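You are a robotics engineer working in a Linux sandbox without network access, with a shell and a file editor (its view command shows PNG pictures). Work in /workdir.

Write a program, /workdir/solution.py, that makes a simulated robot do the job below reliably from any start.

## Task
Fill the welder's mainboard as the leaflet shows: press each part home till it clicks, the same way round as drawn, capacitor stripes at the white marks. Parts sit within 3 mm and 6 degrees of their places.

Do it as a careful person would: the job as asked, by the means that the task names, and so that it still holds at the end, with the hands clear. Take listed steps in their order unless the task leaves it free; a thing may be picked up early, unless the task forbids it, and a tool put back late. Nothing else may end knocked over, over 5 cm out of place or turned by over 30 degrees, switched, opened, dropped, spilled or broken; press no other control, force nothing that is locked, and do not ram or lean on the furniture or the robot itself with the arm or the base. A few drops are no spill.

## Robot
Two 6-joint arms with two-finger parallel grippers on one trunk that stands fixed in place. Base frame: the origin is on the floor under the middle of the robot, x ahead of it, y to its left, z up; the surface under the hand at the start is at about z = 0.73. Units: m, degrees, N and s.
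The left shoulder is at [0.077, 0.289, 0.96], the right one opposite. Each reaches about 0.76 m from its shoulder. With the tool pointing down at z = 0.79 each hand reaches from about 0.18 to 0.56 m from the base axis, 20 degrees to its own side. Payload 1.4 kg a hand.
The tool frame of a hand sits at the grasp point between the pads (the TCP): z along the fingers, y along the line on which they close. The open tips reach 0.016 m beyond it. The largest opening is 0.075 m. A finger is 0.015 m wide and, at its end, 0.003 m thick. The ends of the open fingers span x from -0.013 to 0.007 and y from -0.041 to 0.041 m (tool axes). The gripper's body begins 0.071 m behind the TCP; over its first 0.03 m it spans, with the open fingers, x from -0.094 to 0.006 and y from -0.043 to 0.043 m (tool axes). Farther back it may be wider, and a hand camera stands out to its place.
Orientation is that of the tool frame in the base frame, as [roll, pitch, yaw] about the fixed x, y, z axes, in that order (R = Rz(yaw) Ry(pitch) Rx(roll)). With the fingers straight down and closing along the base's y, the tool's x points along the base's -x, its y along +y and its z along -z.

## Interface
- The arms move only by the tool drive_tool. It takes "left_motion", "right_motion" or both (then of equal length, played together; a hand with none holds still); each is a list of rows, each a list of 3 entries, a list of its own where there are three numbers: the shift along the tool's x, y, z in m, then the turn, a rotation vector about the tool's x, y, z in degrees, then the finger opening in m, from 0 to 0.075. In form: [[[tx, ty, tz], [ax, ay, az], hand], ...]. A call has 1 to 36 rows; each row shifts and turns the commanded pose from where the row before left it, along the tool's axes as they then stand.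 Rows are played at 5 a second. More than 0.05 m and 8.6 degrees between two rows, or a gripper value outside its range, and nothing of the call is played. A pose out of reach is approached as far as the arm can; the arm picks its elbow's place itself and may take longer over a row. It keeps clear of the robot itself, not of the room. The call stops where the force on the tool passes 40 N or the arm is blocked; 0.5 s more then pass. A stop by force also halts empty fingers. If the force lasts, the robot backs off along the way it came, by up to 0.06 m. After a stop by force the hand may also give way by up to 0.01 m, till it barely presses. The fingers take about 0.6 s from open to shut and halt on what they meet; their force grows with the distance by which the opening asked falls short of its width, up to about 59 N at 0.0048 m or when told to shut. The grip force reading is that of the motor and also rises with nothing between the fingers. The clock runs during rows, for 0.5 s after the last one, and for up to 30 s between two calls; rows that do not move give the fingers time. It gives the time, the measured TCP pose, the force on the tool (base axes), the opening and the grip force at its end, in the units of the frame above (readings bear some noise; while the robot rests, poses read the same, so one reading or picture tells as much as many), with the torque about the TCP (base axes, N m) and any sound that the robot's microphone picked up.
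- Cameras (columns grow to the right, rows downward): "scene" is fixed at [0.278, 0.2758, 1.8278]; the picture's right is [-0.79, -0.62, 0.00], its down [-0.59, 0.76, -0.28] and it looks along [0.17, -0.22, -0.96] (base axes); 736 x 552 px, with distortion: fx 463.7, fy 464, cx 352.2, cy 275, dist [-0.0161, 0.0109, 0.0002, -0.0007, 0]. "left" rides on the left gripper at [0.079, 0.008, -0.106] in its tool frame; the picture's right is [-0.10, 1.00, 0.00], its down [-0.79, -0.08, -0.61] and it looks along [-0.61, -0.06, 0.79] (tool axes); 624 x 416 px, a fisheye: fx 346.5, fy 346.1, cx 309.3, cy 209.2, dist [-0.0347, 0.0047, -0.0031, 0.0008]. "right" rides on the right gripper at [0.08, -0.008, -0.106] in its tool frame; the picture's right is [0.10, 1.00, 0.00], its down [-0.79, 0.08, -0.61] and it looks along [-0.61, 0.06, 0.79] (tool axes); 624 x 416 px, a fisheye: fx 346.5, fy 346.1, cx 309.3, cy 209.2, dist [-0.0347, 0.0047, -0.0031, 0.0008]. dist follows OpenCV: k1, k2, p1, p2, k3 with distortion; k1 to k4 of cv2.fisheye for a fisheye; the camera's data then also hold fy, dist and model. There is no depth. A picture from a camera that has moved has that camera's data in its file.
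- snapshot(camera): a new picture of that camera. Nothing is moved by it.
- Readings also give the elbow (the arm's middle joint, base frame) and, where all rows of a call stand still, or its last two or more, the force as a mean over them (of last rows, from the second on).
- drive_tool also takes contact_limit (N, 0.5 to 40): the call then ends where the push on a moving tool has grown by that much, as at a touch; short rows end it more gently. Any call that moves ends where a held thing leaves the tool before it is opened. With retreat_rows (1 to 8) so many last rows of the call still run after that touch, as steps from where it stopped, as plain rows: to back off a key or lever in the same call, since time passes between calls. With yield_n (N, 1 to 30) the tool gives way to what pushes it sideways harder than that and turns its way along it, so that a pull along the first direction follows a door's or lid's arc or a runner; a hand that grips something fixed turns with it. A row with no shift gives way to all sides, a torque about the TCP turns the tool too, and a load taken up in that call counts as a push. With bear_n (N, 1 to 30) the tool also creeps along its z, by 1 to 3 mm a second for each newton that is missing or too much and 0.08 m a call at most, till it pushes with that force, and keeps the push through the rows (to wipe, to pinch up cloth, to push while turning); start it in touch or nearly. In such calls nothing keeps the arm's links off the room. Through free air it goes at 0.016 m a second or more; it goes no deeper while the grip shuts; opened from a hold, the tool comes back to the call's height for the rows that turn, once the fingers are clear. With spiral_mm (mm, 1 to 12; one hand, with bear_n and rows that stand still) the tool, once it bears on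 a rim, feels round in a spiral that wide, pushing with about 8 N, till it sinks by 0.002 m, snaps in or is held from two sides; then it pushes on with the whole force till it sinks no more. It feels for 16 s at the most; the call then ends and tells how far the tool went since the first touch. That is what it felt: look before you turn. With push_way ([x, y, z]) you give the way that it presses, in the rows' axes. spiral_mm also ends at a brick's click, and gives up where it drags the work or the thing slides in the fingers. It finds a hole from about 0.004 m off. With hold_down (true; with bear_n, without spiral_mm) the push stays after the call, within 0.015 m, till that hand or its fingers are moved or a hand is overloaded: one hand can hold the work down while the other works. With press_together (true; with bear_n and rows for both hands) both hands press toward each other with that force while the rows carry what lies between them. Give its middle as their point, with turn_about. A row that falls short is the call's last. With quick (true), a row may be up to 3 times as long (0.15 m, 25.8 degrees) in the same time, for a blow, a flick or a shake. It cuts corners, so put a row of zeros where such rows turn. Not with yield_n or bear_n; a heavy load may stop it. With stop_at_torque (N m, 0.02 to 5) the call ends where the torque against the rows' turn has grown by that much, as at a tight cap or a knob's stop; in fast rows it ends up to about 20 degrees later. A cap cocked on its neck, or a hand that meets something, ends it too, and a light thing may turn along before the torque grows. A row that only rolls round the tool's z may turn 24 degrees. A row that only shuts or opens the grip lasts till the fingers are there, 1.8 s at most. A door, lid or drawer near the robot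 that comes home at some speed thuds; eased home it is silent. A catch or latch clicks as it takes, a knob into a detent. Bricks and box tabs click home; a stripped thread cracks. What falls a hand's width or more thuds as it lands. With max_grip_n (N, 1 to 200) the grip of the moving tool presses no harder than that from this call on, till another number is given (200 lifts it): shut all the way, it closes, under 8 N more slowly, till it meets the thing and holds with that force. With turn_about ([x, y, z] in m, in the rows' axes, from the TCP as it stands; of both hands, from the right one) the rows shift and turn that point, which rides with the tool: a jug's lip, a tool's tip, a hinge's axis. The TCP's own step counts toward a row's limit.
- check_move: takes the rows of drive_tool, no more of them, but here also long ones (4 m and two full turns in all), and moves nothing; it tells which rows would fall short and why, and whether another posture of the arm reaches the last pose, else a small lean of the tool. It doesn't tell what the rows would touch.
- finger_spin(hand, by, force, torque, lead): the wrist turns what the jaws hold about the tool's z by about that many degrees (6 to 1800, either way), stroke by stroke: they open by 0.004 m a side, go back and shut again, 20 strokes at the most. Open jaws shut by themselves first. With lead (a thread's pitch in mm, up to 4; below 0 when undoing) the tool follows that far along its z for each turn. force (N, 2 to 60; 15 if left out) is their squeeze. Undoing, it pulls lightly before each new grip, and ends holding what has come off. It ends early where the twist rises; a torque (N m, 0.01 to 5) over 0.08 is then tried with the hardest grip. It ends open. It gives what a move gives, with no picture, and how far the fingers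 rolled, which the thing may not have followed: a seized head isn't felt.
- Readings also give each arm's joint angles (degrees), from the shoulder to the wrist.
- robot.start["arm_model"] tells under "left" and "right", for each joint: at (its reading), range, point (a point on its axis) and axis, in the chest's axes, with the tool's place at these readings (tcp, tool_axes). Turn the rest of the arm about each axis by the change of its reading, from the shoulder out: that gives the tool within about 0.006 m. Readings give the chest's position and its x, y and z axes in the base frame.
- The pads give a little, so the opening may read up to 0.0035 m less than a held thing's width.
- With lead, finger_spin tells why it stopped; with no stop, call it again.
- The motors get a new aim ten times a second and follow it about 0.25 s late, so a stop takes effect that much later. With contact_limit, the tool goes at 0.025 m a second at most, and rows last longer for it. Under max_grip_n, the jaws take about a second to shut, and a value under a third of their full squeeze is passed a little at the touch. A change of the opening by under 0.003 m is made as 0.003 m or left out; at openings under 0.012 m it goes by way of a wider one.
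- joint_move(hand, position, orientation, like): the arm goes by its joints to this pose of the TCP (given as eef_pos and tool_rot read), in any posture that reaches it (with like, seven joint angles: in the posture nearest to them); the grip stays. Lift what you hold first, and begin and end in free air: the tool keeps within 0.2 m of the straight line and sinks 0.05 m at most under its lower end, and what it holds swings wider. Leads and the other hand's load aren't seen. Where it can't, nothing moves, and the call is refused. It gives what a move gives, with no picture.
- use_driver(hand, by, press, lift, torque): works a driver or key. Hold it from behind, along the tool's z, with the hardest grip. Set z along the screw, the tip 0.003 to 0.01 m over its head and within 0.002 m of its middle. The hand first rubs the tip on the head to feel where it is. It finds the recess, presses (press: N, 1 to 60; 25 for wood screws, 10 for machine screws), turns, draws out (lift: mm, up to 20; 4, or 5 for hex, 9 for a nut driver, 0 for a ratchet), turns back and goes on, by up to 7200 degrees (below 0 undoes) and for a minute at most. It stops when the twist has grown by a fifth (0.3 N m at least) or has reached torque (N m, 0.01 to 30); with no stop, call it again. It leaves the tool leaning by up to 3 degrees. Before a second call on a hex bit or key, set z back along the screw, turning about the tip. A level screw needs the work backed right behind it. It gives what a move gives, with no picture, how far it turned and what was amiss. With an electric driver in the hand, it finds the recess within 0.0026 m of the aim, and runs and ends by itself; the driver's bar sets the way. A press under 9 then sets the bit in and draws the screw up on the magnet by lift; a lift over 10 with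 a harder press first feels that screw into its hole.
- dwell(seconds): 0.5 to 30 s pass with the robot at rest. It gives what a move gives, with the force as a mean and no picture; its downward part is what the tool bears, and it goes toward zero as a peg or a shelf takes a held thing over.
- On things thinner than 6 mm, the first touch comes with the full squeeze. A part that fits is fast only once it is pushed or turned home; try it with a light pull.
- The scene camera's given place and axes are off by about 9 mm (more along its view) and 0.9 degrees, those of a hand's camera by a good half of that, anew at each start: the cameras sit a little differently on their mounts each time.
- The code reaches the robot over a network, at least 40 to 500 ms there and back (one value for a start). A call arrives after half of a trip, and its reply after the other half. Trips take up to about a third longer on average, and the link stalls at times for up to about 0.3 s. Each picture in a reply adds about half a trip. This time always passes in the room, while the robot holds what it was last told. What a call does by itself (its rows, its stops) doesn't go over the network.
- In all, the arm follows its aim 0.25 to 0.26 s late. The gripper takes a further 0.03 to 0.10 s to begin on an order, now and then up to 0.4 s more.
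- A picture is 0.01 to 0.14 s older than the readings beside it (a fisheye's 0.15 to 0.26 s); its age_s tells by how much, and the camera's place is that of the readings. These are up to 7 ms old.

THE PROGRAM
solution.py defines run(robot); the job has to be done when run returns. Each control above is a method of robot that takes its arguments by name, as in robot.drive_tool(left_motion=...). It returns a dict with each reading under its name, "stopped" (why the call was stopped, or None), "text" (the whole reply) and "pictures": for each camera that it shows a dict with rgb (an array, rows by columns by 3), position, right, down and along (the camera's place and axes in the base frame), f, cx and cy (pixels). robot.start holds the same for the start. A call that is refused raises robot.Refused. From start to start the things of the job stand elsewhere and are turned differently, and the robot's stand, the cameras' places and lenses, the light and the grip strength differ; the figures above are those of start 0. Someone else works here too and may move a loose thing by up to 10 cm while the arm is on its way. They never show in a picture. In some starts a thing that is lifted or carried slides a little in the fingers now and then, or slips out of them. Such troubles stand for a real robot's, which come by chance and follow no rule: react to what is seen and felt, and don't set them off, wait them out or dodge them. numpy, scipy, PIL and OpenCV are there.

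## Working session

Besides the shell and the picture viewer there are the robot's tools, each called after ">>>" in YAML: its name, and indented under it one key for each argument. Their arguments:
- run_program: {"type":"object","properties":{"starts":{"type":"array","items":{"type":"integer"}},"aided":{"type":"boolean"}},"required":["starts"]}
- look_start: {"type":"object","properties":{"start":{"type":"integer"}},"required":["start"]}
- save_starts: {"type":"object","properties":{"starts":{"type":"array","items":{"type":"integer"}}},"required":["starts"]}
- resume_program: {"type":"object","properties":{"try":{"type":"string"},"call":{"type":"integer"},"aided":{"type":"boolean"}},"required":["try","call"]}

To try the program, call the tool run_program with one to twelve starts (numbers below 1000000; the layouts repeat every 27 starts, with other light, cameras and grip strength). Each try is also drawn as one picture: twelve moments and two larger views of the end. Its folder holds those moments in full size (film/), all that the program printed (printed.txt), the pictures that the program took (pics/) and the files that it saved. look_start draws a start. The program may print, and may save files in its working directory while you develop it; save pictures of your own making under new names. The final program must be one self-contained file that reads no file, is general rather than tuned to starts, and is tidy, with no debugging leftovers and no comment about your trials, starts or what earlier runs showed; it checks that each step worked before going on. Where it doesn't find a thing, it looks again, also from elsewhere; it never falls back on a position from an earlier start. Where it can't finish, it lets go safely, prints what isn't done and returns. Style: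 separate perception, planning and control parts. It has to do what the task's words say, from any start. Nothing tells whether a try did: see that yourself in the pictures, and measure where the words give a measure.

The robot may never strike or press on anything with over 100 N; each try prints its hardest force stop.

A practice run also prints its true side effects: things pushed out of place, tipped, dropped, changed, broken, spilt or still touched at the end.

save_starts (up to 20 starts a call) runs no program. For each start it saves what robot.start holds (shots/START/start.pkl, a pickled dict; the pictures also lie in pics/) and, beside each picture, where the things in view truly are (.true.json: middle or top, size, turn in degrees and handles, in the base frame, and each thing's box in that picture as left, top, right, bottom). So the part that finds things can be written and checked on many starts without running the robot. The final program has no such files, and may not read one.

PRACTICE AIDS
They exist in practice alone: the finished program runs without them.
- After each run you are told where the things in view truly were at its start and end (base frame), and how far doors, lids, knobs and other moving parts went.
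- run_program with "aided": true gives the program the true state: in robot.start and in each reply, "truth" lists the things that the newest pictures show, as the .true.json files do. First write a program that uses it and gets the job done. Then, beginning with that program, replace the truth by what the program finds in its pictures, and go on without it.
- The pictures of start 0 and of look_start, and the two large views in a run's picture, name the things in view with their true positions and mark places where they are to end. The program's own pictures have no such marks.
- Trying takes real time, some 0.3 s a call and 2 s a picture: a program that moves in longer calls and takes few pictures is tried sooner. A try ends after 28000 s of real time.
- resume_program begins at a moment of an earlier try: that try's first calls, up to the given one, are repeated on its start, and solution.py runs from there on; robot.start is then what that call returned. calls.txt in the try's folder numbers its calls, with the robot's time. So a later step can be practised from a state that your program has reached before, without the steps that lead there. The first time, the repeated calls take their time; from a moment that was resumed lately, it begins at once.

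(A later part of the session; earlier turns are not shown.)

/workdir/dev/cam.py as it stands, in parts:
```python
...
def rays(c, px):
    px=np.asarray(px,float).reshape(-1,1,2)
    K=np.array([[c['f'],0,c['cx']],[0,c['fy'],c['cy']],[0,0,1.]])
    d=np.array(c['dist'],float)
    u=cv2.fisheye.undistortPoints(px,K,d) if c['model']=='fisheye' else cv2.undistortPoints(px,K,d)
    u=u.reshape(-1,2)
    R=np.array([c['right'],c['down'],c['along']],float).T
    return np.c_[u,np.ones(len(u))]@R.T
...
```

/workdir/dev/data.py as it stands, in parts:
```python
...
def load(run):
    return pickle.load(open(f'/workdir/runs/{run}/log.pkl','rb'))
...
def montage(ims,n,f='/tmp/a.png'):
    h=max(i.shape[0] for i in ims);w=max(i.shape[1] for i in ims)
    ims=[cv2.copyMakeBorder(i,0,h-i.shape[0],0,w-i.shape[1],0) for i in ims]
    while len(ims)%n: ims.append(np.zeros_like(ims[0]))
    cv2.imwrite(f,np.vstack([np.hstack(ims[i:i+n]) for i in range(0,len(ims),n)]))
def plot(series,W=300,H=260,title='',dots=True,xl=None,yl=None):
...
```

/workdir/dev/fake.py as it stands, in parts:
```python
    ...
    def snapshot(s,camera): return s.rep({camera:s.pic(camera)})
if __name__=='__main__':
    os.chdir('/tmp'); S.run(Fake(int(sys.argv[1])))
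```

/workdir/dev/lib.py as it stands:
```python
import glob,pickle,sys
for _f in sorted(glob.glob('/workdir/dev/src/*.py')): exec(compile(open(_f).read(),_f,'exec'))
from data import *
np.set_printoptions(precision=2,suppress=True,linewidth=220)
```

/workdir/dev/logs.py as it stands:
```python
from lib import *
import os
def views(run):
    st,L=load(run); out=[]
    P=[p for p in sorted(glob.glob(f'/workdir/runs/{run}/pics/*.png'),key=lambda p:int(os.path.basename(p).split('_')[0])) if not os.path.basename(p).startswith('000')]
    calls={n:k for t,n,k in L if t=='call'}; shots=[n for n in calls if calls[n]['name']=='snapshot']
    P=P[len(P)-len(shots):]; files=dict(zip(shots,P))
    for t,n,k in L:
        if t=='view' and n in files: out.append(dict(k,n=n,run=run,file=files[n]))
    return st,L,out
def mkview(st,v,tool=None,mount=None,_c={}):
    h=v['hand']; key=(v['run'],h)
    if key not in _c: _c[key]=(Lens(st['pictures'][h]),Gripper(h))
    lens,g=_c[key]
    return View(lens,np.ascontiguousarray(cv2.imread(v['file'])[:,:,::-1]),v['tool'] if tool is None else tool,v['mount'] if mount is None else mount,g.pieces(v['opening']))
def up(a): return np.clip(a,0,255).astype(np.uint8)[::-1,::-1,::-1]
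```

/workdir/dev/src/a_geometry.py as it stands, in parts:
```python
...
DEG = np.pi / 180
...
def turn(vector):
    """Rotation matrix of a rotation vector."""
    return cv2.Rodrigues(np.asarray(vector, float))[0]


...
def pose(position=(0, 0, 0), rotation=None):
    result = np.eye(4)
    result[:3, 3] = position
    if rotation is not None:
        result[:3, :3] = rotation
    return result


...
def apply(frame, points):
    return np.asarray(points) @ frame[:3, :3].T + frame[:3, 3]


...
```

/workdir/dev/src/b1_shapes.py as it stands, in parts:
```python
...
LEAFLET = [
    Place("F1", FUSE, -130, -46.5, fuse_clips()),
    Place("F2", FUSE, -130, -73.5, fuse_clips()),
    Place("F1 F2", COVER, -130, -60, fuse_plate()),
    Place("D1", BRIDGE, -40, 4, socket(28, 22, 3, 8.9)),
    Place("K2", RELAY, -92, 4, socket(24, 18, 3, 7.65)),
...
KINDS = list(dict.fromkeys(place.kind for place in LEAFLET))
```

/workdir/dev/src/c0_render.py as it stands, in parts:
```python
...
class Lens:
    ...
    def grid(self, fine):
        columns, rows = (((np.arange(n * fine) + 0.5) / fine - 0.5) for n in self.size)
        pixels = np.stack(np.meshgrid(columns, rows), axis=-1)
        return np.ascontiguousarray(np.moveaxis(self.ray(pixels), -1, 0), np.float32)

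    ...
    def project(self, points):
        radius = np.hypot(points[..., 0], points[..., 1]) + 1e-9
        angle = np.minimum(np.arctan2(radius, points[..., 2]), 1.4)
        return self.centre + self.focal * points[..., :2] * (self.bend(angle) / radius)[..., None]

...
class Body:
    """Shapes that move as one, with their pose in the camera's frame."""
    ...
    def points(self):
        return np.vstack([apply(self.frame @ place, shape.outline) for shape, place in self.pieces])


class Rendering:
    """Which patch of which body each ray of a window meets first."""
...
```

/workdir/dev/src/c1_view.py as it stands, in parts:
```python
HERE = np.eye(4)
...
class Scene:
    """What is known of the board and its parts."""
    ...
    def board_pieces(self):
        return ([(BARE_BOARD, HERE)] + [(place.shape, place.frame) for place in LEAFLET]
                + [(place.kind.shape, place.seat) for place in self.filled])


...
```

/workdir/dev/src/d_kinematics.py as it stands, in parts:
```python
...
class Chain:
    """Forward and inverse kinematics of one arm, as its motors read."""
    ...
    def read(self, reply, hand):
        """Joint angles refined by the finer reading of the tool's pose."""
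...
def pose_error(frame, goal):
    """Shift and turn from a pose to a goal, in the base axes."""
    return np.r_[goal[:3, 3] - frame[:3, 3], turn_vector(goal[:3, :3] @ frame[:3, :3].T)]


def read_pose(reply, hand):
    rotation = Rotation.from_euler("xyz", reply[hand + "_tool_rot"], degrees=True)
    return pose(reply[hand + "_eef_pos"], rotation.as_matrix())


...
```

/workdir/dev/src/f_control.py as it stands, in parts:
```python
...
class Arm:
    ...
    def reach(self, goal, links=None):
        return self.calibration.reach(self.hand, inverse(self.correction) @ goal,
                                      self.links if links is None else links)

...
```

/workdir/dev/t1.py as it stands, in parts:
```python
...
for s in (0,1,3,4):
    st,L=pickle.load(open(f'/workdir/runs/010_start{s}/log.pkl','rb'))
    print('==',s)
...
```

```bash
cd /workdir/dev; cat data.py; cat > ov.py <<'E'
from logs import *
def obs(run):
    st,L,V=views(run); byn={v['n']:v for v in V}; out=[]
    for t,n,k in L:
        if t=='observe' and n in byn: out.append(dict(byn[n],**k))
    return st,out
def edges(w,bodies,win,z=3):
    x0,y0,x1,y1=win
    im=cv2.resize(np.clip(w.image[y0:y1,x0:x1],0,255).astype(np.uint8),None,fx=z,fy=z,interpolation=cv2.INTER_CUBIC)
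    w.lens.rays.setdefault(z,None)
    if w.lens.rays[z] is None: w.lens.rays[z]=w.lens.grid(z)
    r=Rendering(w.lens,bodies,np.array(win),w.up,z); P=r.patch
    e=np.zeros(P.shape,bool); e[1:]|=P[1:]!=P[:-1]; e[:,1:]|=P[:,1:]!=P[:,:-1]
    o=im.copy(); own=r.owners[P]; o[e]=(0,255,255); o[e&(own==0)]=(255,0,255)
    g=lambda a:(255*(a/255.)**.7).astype(np.uint8)
    return up(g(im)),up(g(o))
def bodies_of(w,o):
    sc=Scene(); sc.filled=[LEAFLET[i] for i in o['filled']]
    return [Body([(KINDS[o['kind']].shape,HERE)],o['part']),Body(sc.board_pieces(),o['board']),w.hand]
def show(st,o,half=(80,70),z=3):
    w=mkview(st,o); b=bodies_of(w,o); c=w.lens.project(apply(o['part'],[0,0,.012])).astype(int)
    c=np.clip(c,half,w.lens.size-half); return edges(w,b,np.r_[c-half,c+half],z)
if __name__=='__main__':
    ims=[]
    for a in sys.argv[1:]:
        s,n=a.split(':'); st,O=obs(s if '_' in s else f'010_start{s}'); o=min(O,key=lambda o:abs(o['n']-int(n))); print(o['n'],KINDS[o['kind']].name); ims+=show(st,o)
    montage(ims,4)
E
python3 ov.py 1:55 1:140 1:211 3:55 3:145 3:227
```

```text
import pickle,numpy as np,cv2
def load(run):
    return pickle.load(open(f'/workdir/runs/{run}/log.pkl','rb'))
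def bgr(p): return np.ascontiguousarray(p['rgb'][:,:,::-1])
def montage(ims,n,f='/tmp/a.png'):
    h=max(i.shape[0] for i in ims);w=max(i.shape[1] for i in ims)
    ims=[cv2.copyMakeBorder(i,0,h-i.shape[0],0,w-i.shape[1],0) for i in ims]
    while len(ims)%n: ims.append(np.zeros_like(ims[0]))
    cv2.imwrite(f,np.vstack([np.hstack(ims[i:i+n]) for i in range(0,len(ims),n)]))
def plot(series,W=300,H=260,title='',dots=True,xl=None,yl=None):
    im=np.full((H,W,3),255,np.uint8); X=np.concatenate([s[0] for s in series]); Y=np.concatenate([s[1] for s in series])
    x0,x1=xl or (X.min(),X.max()); y0,y1=yl or (Y.min(),Y.max()); cols=[(200,0,0),(0,0,220),(0,150,0),(200,0,200),(0,150,200),(150,150,0),(0,0,0),(120,120,120)]
    f=lambda x,y:(int(8+(x-x0)/(x1-x0+1e-12)*(W-16)),int(H-8-(y-y0)/(y1-y0+1e-12)*(H-26)))
    cv2.line(im,f(x0,0),f(x1,0),(200,200,200)); cv2.line(im,f(0,y0),f(0,y1),(200,200,200))
    for k,(x,y) in enumerate(series):
        P=np.array([f(*p) for p in zip(x,y)]); cv2.polylines(im,[P],False,cols[k%8],1,cv2.LINE_AA)
        if dots:
            for p in P: cv2.circle(im,tuple(int(a) for a in p),1,cols[k%8],-1)
    cv2.putText(im,f'{title} x{x0:.1f}..{x1:.1f} y{y0:.2f}..{y1:.2f}',(2,11),0,.38,(0,0,0)); cv2.rectangle(im,(0,0),(W-1,H-1),(0,0,0)); return im
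59 diode bridge
139 relay
208 capacitor
59 four-way terminal
142 snubber
223 heat sink
```

View /tmp/a.png

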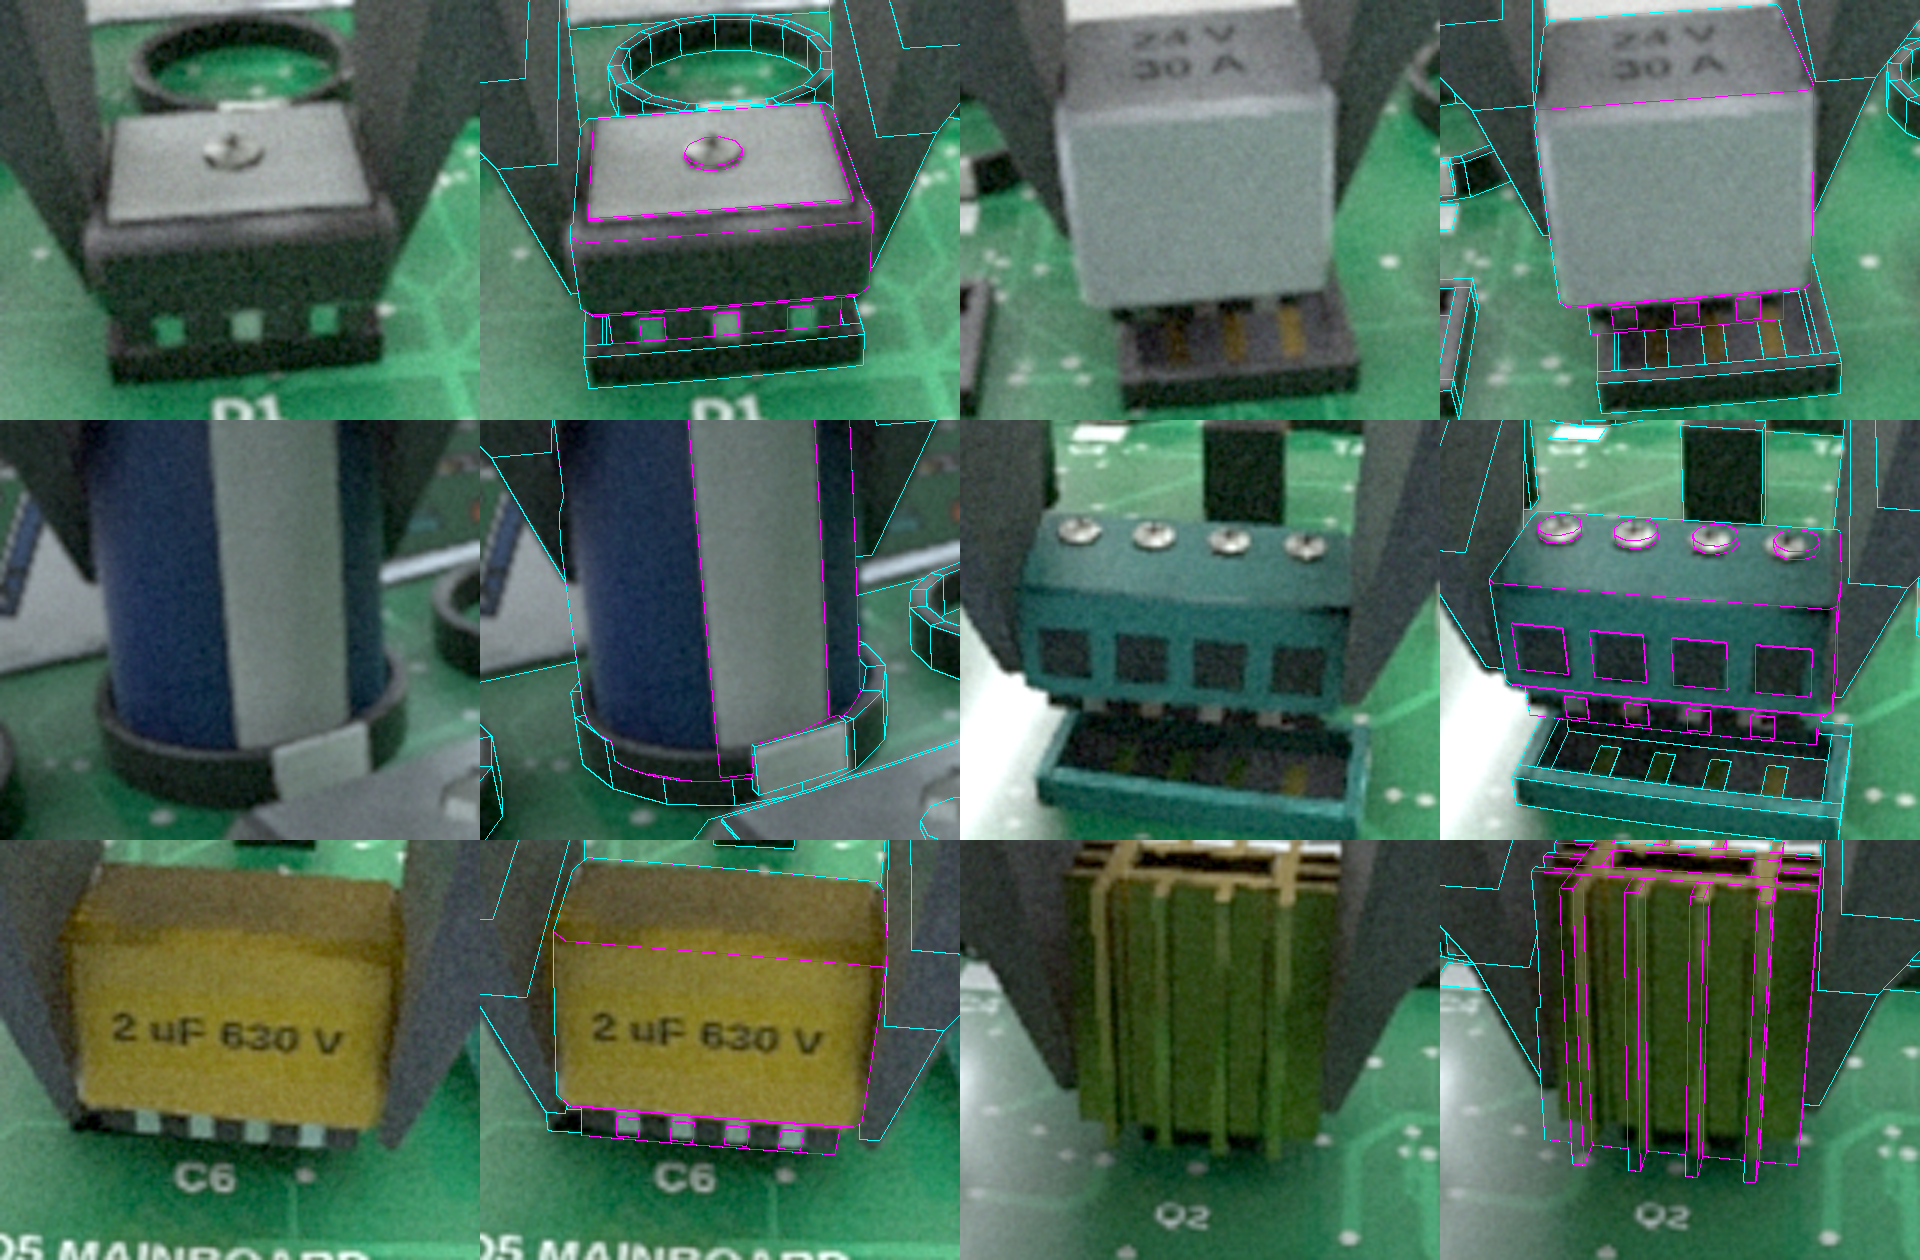

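```bash
cd /workdir/dev; cat > t2.py <<'E'
from lib import *
for s in (0,1,3,4):
    st,L=load(f'010_start{s}'); hand='left' if s<2 else 'right'; ch=Chain(st,hand)
    aim=None; prev=st; out=[]
    for tag,n,k in L:
        if tag!='call': continue
        r=k['reply']; a=k['args']
        if k['name']=='joint_move' and a['hand']==hand: aim=pose(a['position'],Rotation.from_euler('xyz',a['orientation'],degrees=True).as_matrix())
        if k['name']=='drive_tool' and hand+'_motion' in a:
            q=ch.read(prev,hand); m=read_pose(prev,hand); stop=int(r['stopped'].split('row ')[1].split()[0]) if r['stopped'] else None
            for i,row in enumerate(a[hand+'_motion']):
                aim=aim@pose(row[0],turn(np.radians(row[1])))
                if stop==i+1: break
            if not stop: q=ch.read(r,hand); m=read_pose(r,hand)
            qc=ch.reach(aim,q)[0]; e=pose_error(m,aim)
            if stop or np.linalg.norm(e[:3])>.06: out.append((np.linalg.norm(e[:3])*1e3,np.linalg.norm(e[3:])/DEG,(qc-q)/DEG,stop,len(a[hand+'_motion']),n,r[hand+'_force'][2]))
        if 'left_eef_pos' in r: prev=r
    print('==',s)
    for o in sorted(out,key=lambda o:o[0])[::2]: print(f'{o[0]:.0f}mm {o[1]:.1f}deg',o[2].round(1),o[3:])
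E
python3 t2.py
```

```text
== 0
60mm 8.1deg [ 0.1  5.4  2.6  0.1 -0.2  0.2] (None, 5, 152, 17.6)
68mm 10.4deg [-0.1  5.1  2.6  2.7 -0.9  0.2] (None, 5, 171, 16.8)
69mm 6.2deg [ 0.1  6.7  3.4 -3.9  0.5  0.3] (None, 5, 80, 21.6)
85mm 12.3deg [ 0.1  7.2  3.8  1.3 -0.3  0.3] (None, 5, 153, 23.5)
89mm 7.9deg [-0.   8.8  4.1 -5.  -0.9  1.1] (None, 5, 100, 27.1)
97mm 15.7deg [ 0.1  7.1  3.6  4.9 -1.6  0.4] (None, 5, 191, 25.6)
104mm 15.6deg [ 0.   8.5  4.7  2.5 -0.4  0.2] (None, 5, 154, 27.6)
113mm 9.7deg [-0.1 11.1  5.4 -6.9  0.9  0.3] (5, 5, 82, 5.4)
123mm 20.4deg [-0.   8.6  4.8  6.9 -2.3  0.3] (None, 5, 192, 28.4)
134mm 19.5deg [ 0.  11.7  5.9  2.  -0.4  0.3] (5, 5, 155, 4.8)
158mm 26.7deg [ 0.2 11.2  6.1  9.2 -3.2  0.5] (5, 5, 174, 5.1)
== 1
66mm 8.7deg [ 0.   4.8  3.1  0.7 -0.4  0. ] (None, 5, 79, 13.2)
68mm 9.2deg [ 0.   5.1  2.8  1.4 -0.3 -0. ] (None, 5, 98, 15.6)
70mm 9.8deg [ 0.1  5.   3.1  1.6 -0.4 -0. ] (None, 5, 147, 15.9)
84mm 11.6deg [ 0.   5.   3.   3.5 -0.3  0.2] (None, 5, 297, 12.2)
84mm 11.3deg [ 0.   5.4  2.8  3.  -0.6 -0.2] (None, 5, 232, 15.7)
94mm 13.3deg [-0.1  5.5  3.1  4.6 -0.5  0.2] (None, 5, 209, 14.1)
101mm 14.0deg [-0.   7.5  4.3  2.2 -0.7  0.1] (None, 5, 80, 21.1)
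104mm 15.4deg [-0.2  7.5  4.2  3.7 -0.7  0. ] (None, 5, 148, 22.0)
107mm 15.8deg [-0.   7.5  4.6  3.6 -0.9  0.1] (None, 5, 164, 23.7)
130mm 18.9deg [-0.   8.3  4.   6.5 -0.8 -0.1] (None, 5, 233, 21.4)
133mm 19.5deg [-0.1  7.9  4.6  7.  -0.5  0.3] (None, 5, 298, 21.1)
134mm 19.7deg [ 0.   7.9  4.6  7.2 -0.5  0.2] (None, 5, 277, 20.2)
134mm 20.6deg [-0.1  9.5  5.6  5.4 -1.1 -0. ] (None, 5, 149, 28.3)
141mm 20.6deg [ 0.1  8.1  5.   7.5 -0.4  0.1] (5, 5, 254, 2.5)
167mm 23.9deg [ 0.1 12.5  7.2  4.2 -1.3  0.1] (4, 5, 82, 3.5)
171mm 26.4deg [-0.1 12.3  7.3  6.7 -1.4  0. ] (4, 5, 150, 4.1)
172mm 26.4deg [-0.1 12.4  7.3  6.7 -1.7  0.1] (4, 5, 182, 4.7)
180mm 26.9deg [-0.1 10.9  6.7  9.2 -0.9 -0.1] (5, 5, 234, 1.9)
185mm 28.2deg [-0.1 10.7  6.6 10.8 -0.4  0.1] (5, 5, 278, 2.8)
206mm 32.1deg [-0.1 11.4  7.  13.7 -1.2  0.2] (9, 9, 213, 3.8)
237mm 37.6deg [ 0.  13.7  8.4 15.4 -0.6  0.2] (9, 9, 302, 2.2)
242mm 38.4deg [-0.1 14.   8.5 15.9 -0.4  0.1] (9, 9, 260, 1.9)
== 3
60mm 7.5deg [-0.2 -5.1 -1.3 -0.5  2.7 -3.8] (None, 4, 275, -12.2)
61mm 8.0deg [-0.1 -5.3 -0.9 -1.5  2.6 -3.4] (None, 4, 256, -12.2)
62mm 8.4deg [-0.1 -5.3 -1.  -1.7  2.9 -3.9] (None, 4, 276, -11.1)
65mm 7.4deg [ 0.1  5.9  2.1 -0.7 -1.2  0.2] (None, 5, 152, 15.2)
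69mm 8.4deg [ 0.   5.8  2.5  0.1 -1.5  0.2] (None, 5, 173, 15.4)
70mm 9.0deg [-0.1  5.5  2.5  0.9 -0.  -0.3] (None, 5, 245, 14.5)
71mm 9.1deg [-0.1  5.6  2.4  1.  -0.1 -0.4] (None, 5, 283, 13.3)
72mm 9.2deg [ 0.1  5.8  2.7  0.6 -1.6  0.3] (None, 5, 194, 16.0)
73mm 9.9deg [-0.1  5.9  2.8  1.2 -0.2 -0.2] (None, 5, 98, 20.0)
101mm 14.9deg [-0.   8.2  4.   2.6 -0.3 -0.2] (None, 5, 61, 24.5)
103mm 13.9deg [-0.1  8.3  3.9  1.5 -2.5  0.2] (None, 5, 174, 23.1)
104mm 15.5deg [-0.1  8.1  4.   3.3 -0.  -0.4] (None, 5, 99, 24.8)
106mm 14.6deg [-0.2  8.   3.9  2.7 -0.6 -0.1] (None, 5, 225, 21.2)
107mm 14.8deg [-0.1  8.2  3.9  2.7 -0.4 -0.3] (None, 5, 284, 21.3)
116mm 25.2deg [-0.1 10.6  0.4 11.8  0.  -1.1] (None, 10, 141, 18.6)
131mm 16.8deg [ 0.1 11.   5.   0.6 -3.   0.4] (5, 5, 154, 4.0)
134mm 20.8deg [-0.   9.9  5.5  5.2  0.1 -0.5] (None, 5, 100, 30.1)
136mm 19.3deg [-0.1 10.2  5.2  3.9 -0.6 -0.4] (None, 5, 247, 26.8)
136mm 19.5deg [-0.2 10.3  5.   4.1 -0.7 -0.3] (None, 5, 266, 28.3)
144mm 20.3deg [ 0.1 10.7  5.6  3.9 -0.8 -0.1] (5, 5, 226, 5.4)
153mm 23.8deg [-0.  12.   6.5  5.3 -0.2 -0.4] (3, 5, 63, 3.3)
160mm 25.1deg [-0.1 12.   6.6  6.4  0.3 -0.6] (3, 5, 101, 4.3)
164mm 22.0deg [-0.1 13.7  6.4  1.6 -4.   0.5] (5, 5, 157, 4.3)
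166mm 23.7deg [-0.  12.4  6.4  4.7 -0.9 -0.3] (3, 5, 286, 2.6)
174mm 25.7deg [-0.  13.5  6.9  5.  -4.9  0.3] (5, 5, 178, 4.3)
183mm 27.2deg [-0.2 13.4  7.1  6.4 -1.1 -0.5] (6, 6, 307, 2.6)
== 4
64mm 8.2deg [-0.1  5.1  2.5  0.7 -0.2  0. ] (None, 5, 36, 14.6)
67mm 8.7deg [-0.   5.2  2.7  0.8  0.1  0.5] (None, 5, 55, 14.7)
73mm 10.6deg [ 0.   5.   2.8  2.9 -0.3  0.4] (None, 5, 93, 16.3)
88mm 12.0deg [-0.1  5.6  3.1  3.3 -1.   0.2] (None, 5, 205, 15.3)
97mm 13.1deg [0.1 7.6 3.9 1.6 0.2 0.4] (None, 5, 75, 21.2)
99mm 13.6deg [-0.   7.7  3.8  2.1 -0.2  0.4] (None, 5, 56, 21.3)
109mm 16.6deg [ 0.1  7.5  4.1  5.1 -0.7  0.3] (None, 5, 94, 20.8)
127mm 17.5deg [ 0.  10.2  5.   2.5  0.1  0.4] (None, 5, 76, 27.6)
133mm 19.4deg [ 0.   8.5  4.4  6.4 -1.7  0. ] (None, 5, 206, 21.1)
137mm 19.9deg [ 0.   8.6  4.9  6.3 -2.   0. ] (None, 5, 167, 21.4)
143mm 22.3deg [-0.1  9.5  5.8  7.  -1.   0.3] (None, 5, 95, 27.7)
161mm 22.3deg [-0.1 12.8  6.7  2.8 -0.3  0.1] (4, 5, 39, 4.0)
176mm 27.0deg [-0.1 12.7  7.1  7.3 -1.1  0.2] (4, 5, 115, 3.3)
182mm 27.5deg [ 0.  11.4  6.6  9.4 -3.   0.1] (5, 5, 186, 3.1)
185mm 28.2deg [-0.1 11.5  6.6  9.9 -3.   0.1] (5, 5, 168, 1.9)
233mm 36.9deg [-0.  14.4  8.4 14.  -3.6 -0.1] (9, 9, 210, 2.5)
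```

```bash
cd /workdir/dev; grep -n -A3 -E "^(F|L1|C3|C6|X1|Q2)" ../runs/010_start{0,1,3,4}/printed.txt | cut -d/ -f4- | cut -c1-150; cat > t3.py <<'E'
from logs import *
ims=[]
for run,ns in (('010_start0',None),('010_start4',None)):
    st,L,V=views(run)
    print([ (v['n'],round(v['opening']*1e3)) for v in V if v['opening']>.045 or v['n']<30])
E
python3 t3.py
```

```text
printed.txt:2:F1 left tilt 15
printed.txt-3-  look [ 2.68  0.7  -3.79  0.2  -0.47 -4.53] 0.73 z -5.0
printed.txt-4-  down [ 0.59  0.08 -7.68  0.21 -0.16  0.02] [ 1.83 -0.24  0.64 -0.15 -0.55  0.13] 0.43
printed.txt-5-  shut 36.8 59.5
--
printed.txt:59:F2 no plan
printed.txt:60:F1 F2 left tilt 20
printed.txt-61-  look [-0.58 -2.4   4.18 -0.33 -0.73 -0.13] 0.86 z 0.6
printed.txt-62-  down [ 2.4   0.74  1.14  0.29 -0.34 -1.09] [-1.05 -0.97  1.02  0.5  -1.74 -0.29] 0.76
printed.txt-63-  shut 55.2 59.3
--
printed.txt:116:C3 left tilt 35
printed.txt-117-  look [-1.2  -0.63  0.05 -0.33 -0.76  0.79] 0.94 z -1.4
printed.txt-118-  down [ 0.83 -2.83  1.42 -0.31  0.03 -0.45] [-1.02  1.27  0.99  0.47  1.17  0.33] 0.94
printed.txt-119-  shut 33.6 51.4
--
printed.txt:2:X1 right tilt 20
printed.txt-3-  look [ 2.52 -0.96 -5.02 -0.37 -1.19 -1.16] 0.81 z 3.6
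printed.txt-4-  down [ 1.98 -0.29  0.81 -0.14 -0.32  0.05] [ 0.11  0.42 -2.21 -0.86  0.87 -1.08] 0.75
printed.txt-5-  shut 42.2 50.0
--
printed.txt:59:C6 right tilt 20
printed.txt-60-  look [-2.82  0.22  2.66 -0.18 -1.35 -1.38] 0.91 z -1.1
printed.txt-61-  down [ 3.67  0.26  6.75 -0.13 -0.96  0.13] [ 0.89  0.02 -0.41  0.71 -2.64  0.83] 0.89
printed.txt-62-  shut 39.1 49.8
--
printed.txt:116:Q2 right tilt 25
printed.txt-117-  look [-0.3  -0.48 -0.78  0.31 -0.15 -0.65] 0.98 z -1.8
printed.txt-118-  down [ 2.69  1.15  4.85  0.38 -0.47  0.63] [-0.3  -0.24 -0.18  0.34  0.26 -0.16] 0.96
printed.txt-119-  shut 31.5 49.8
--
printed.txt:71:L1 right tilt 30
printed.txt-72-  not there
printed.txt:73:L1 no plan
printed.txt-74-T1 right tilt 35
printed.txt-75-  look [-1.31 -1.95  0.92 -0.04  0.7  -0.5 ] 0.91 z 1.7
printed.txt-76-  down [ 0.32 -0.84 -2.53 -0.31  0.1  -0.16] [ 1.98  0.86  1.09 -0.01 -5.4   0.33] 0.91
[(6, 0), (8, 0), (10, 0), (12, 0), (14, 0), (16, 0), (19, 75), (21, 42), (24, 37), (26, 37), (107, 46), (109, 46), (111, 75), (113, 75), (116, 55), (118, 55), (127, 55), (130, 55), (139, 55), (142, 55), (151, 55), (158, 55), (161, 55), (170, 55), (177, 55), (180, 55), (189, 55), (196, 55), (199, 64), (201, 64)]
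[(6, 0), (8, 0), (10, 0), (12, 0), (14, 0), (16, 0), (19, 75), (21, 72), (24, 53), (26, 53), (35, 53), (42, 53), (45, 53), (54, 53), (61, 53), (64, 53), (73, 53), (80, 53), (83, 53), (92, 53), (99, 53), (102, 53), (111, 53), (118, 53), (121, 62), (123, 62), (125, 75), (127, 75), (129, 57), (216, 52), (218, 52)]
```

```bash
cd /workdir/dev; cat > fr.py <<'E'
from lib import *
def moves(run,hand):
    st,L=load(run); ch=Chain(st,hand); aim=None; prev=st; out=[]; qc0=None
    for tag,n,k in L:
        if tag!='call': continue
        r=k['reply']; a=k['args']
        if k['name']=='joint_move' and a['hand']==hand: aim=pose(a['position'],Rotation.from_euler('xyz',a['orientation'],degrees=True).as_matrix())
        if k['name']=='drive_tool' and hand+'_motion' in a and aim is not None:
            q0=ch.read(prev,hand); q=ch.read(r,hand); C=[ch.reach(aim,q0)[0]]
            for row in a[hand+'_motion']:
                aim=aim@pose(row[0],turn(np.radians(row[1]))); C.append(ch.reach(aim,C[-1])[0])
            if r['stopped']: aim=read_pose(r,hand)
            else: out.append(dict(n=n,q0=q0,q=q,C=np.array(C),p=np.array(r[hand+'_eef_pos']),F=np.array(r[hand+'_force']),open=r[hand+'_opening'],T=read_pose(r,hand)))
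        if 'left_eef_pos' in r: prev=r
    return ch,out
if __name__=='__main__':
  ims=[]
  for run,hand in (('010_start0','left'),('010_start1','left'),('010_start3','right'),('010_start4','right')):
    ch,M=moves(run,hand)
    for j in (0,1,2,3,4):
        X=[];Y=[]
        for m in M:
            if m['p'][2]<.80 and m['open']<.06 and len(m['C'])<8: continue
            d=m['q'][j]-m['q0'][j]; last=m['C'][-1,j]-m['C'][-4:][0,j]
            if abs(d)>1*DEG and abs(m['C'][-1,j]-m['q'][j])<4*DEG and abs(last)>.1*DEG: X.append(np.hypot(*(m['p'][:2]-ch.points[0,:2]))); Y.append((m['C'][-1,j]-m['q'][j])/DEG)
        ims.append(plot([(np.array([x,x]),np.array([y,y])) for x,y in zip(X,Y)],title=f'{run[-1]} j{j}',W=330,H=240,xl=(.2,.7),yl=(-3,3) if j==1 else (-1.6,1.6)))
  montage(ims,5)
E
python3 fr.py
```

```text
(no output)
```

View /tmp/a.png

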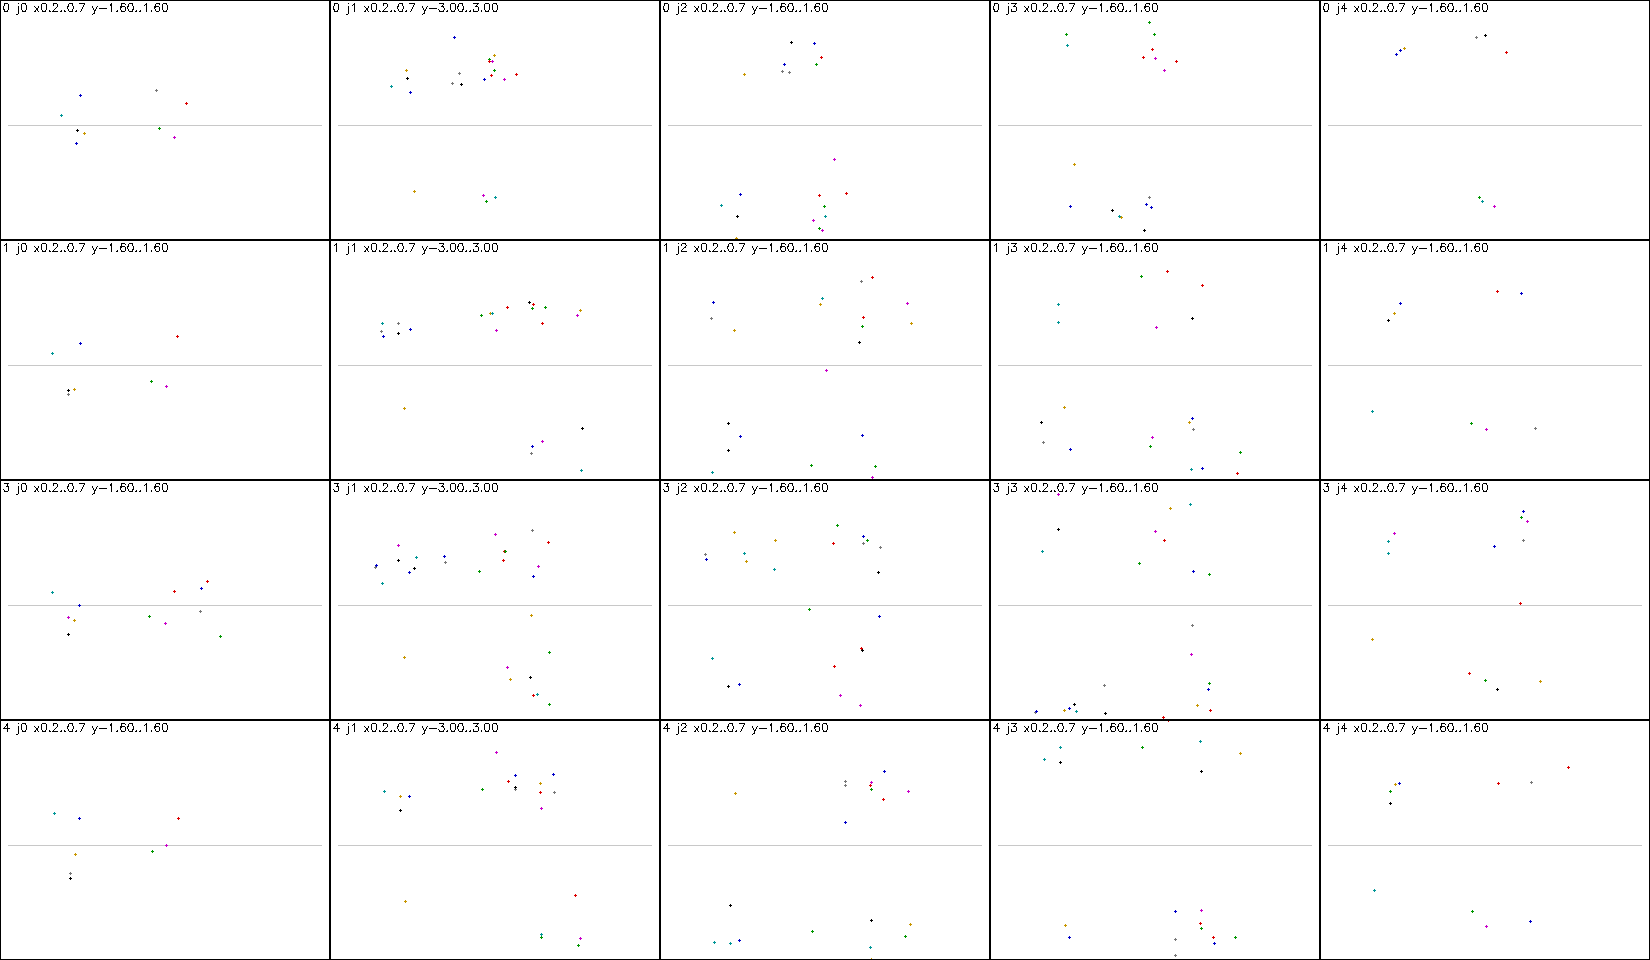

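```bash
cd /workdir/dev; cat > t3.py <<'E'
from logs import *
ims=[]
for run,ns in (('010_start0',(19,21,24,113,116,118)),('010_start4',(19,21,125))):
    st,L,V=views(run)
    for v in V:
        if v['n'] in ns: ims.append(cv2.imread(v['file'])[::-1,::-1])
montage(ims,3)
E
python3 t3.py
```

```text
(no output)
```

View /tmp/a.png

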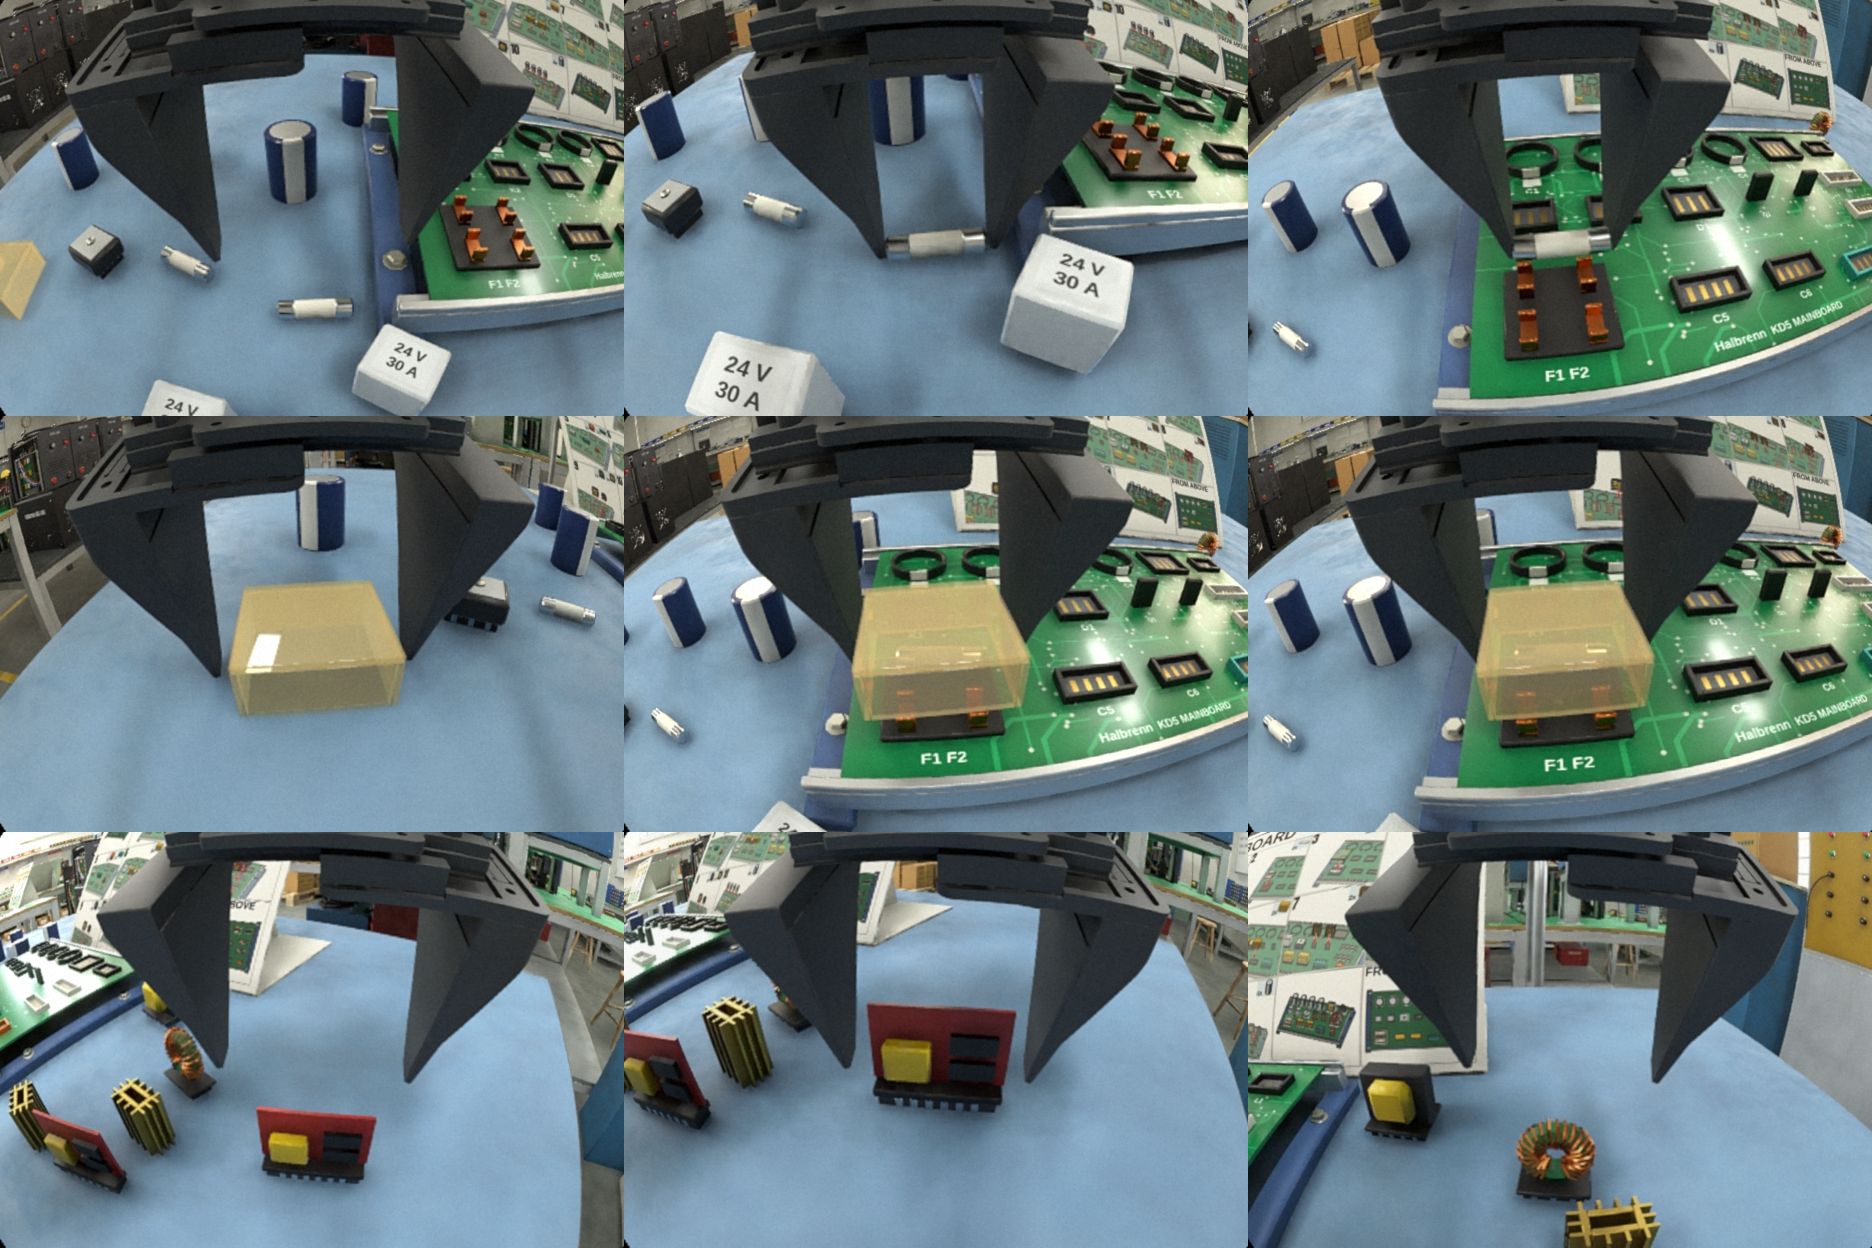

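```bash
cd /workdir/dev; cat > t4.py <<'E'
from fr import *
ims=[]
for run,hand in (('010_start0','left'),('010_start1','left'),('010_start3','right'),('010_start4','right')):
    ch,M=moves(run,hand)
    for j in range(6):
        S=[]
        for m in M:
            if len(m['C'])>5 or abs(m['F'][2])>12: continue
            l0=(m['C'][-1,j]-m['q0'][j])/DEG; d=(m['q'][j]-m['q0'][j])/DEG
            if abs(l0)<3.2: S.append((np.array([l0,l0]),np.array([d,d])))
        ims.append(plot(S,title=f'{run[-1]} j{j}',W=310,H=240,xl=(-3.2,3.2) if j==1 else (-2,2),yl=(-1,1)))
montage(ims,6)
E
python3 t4.py
```

```text
(no output)
```

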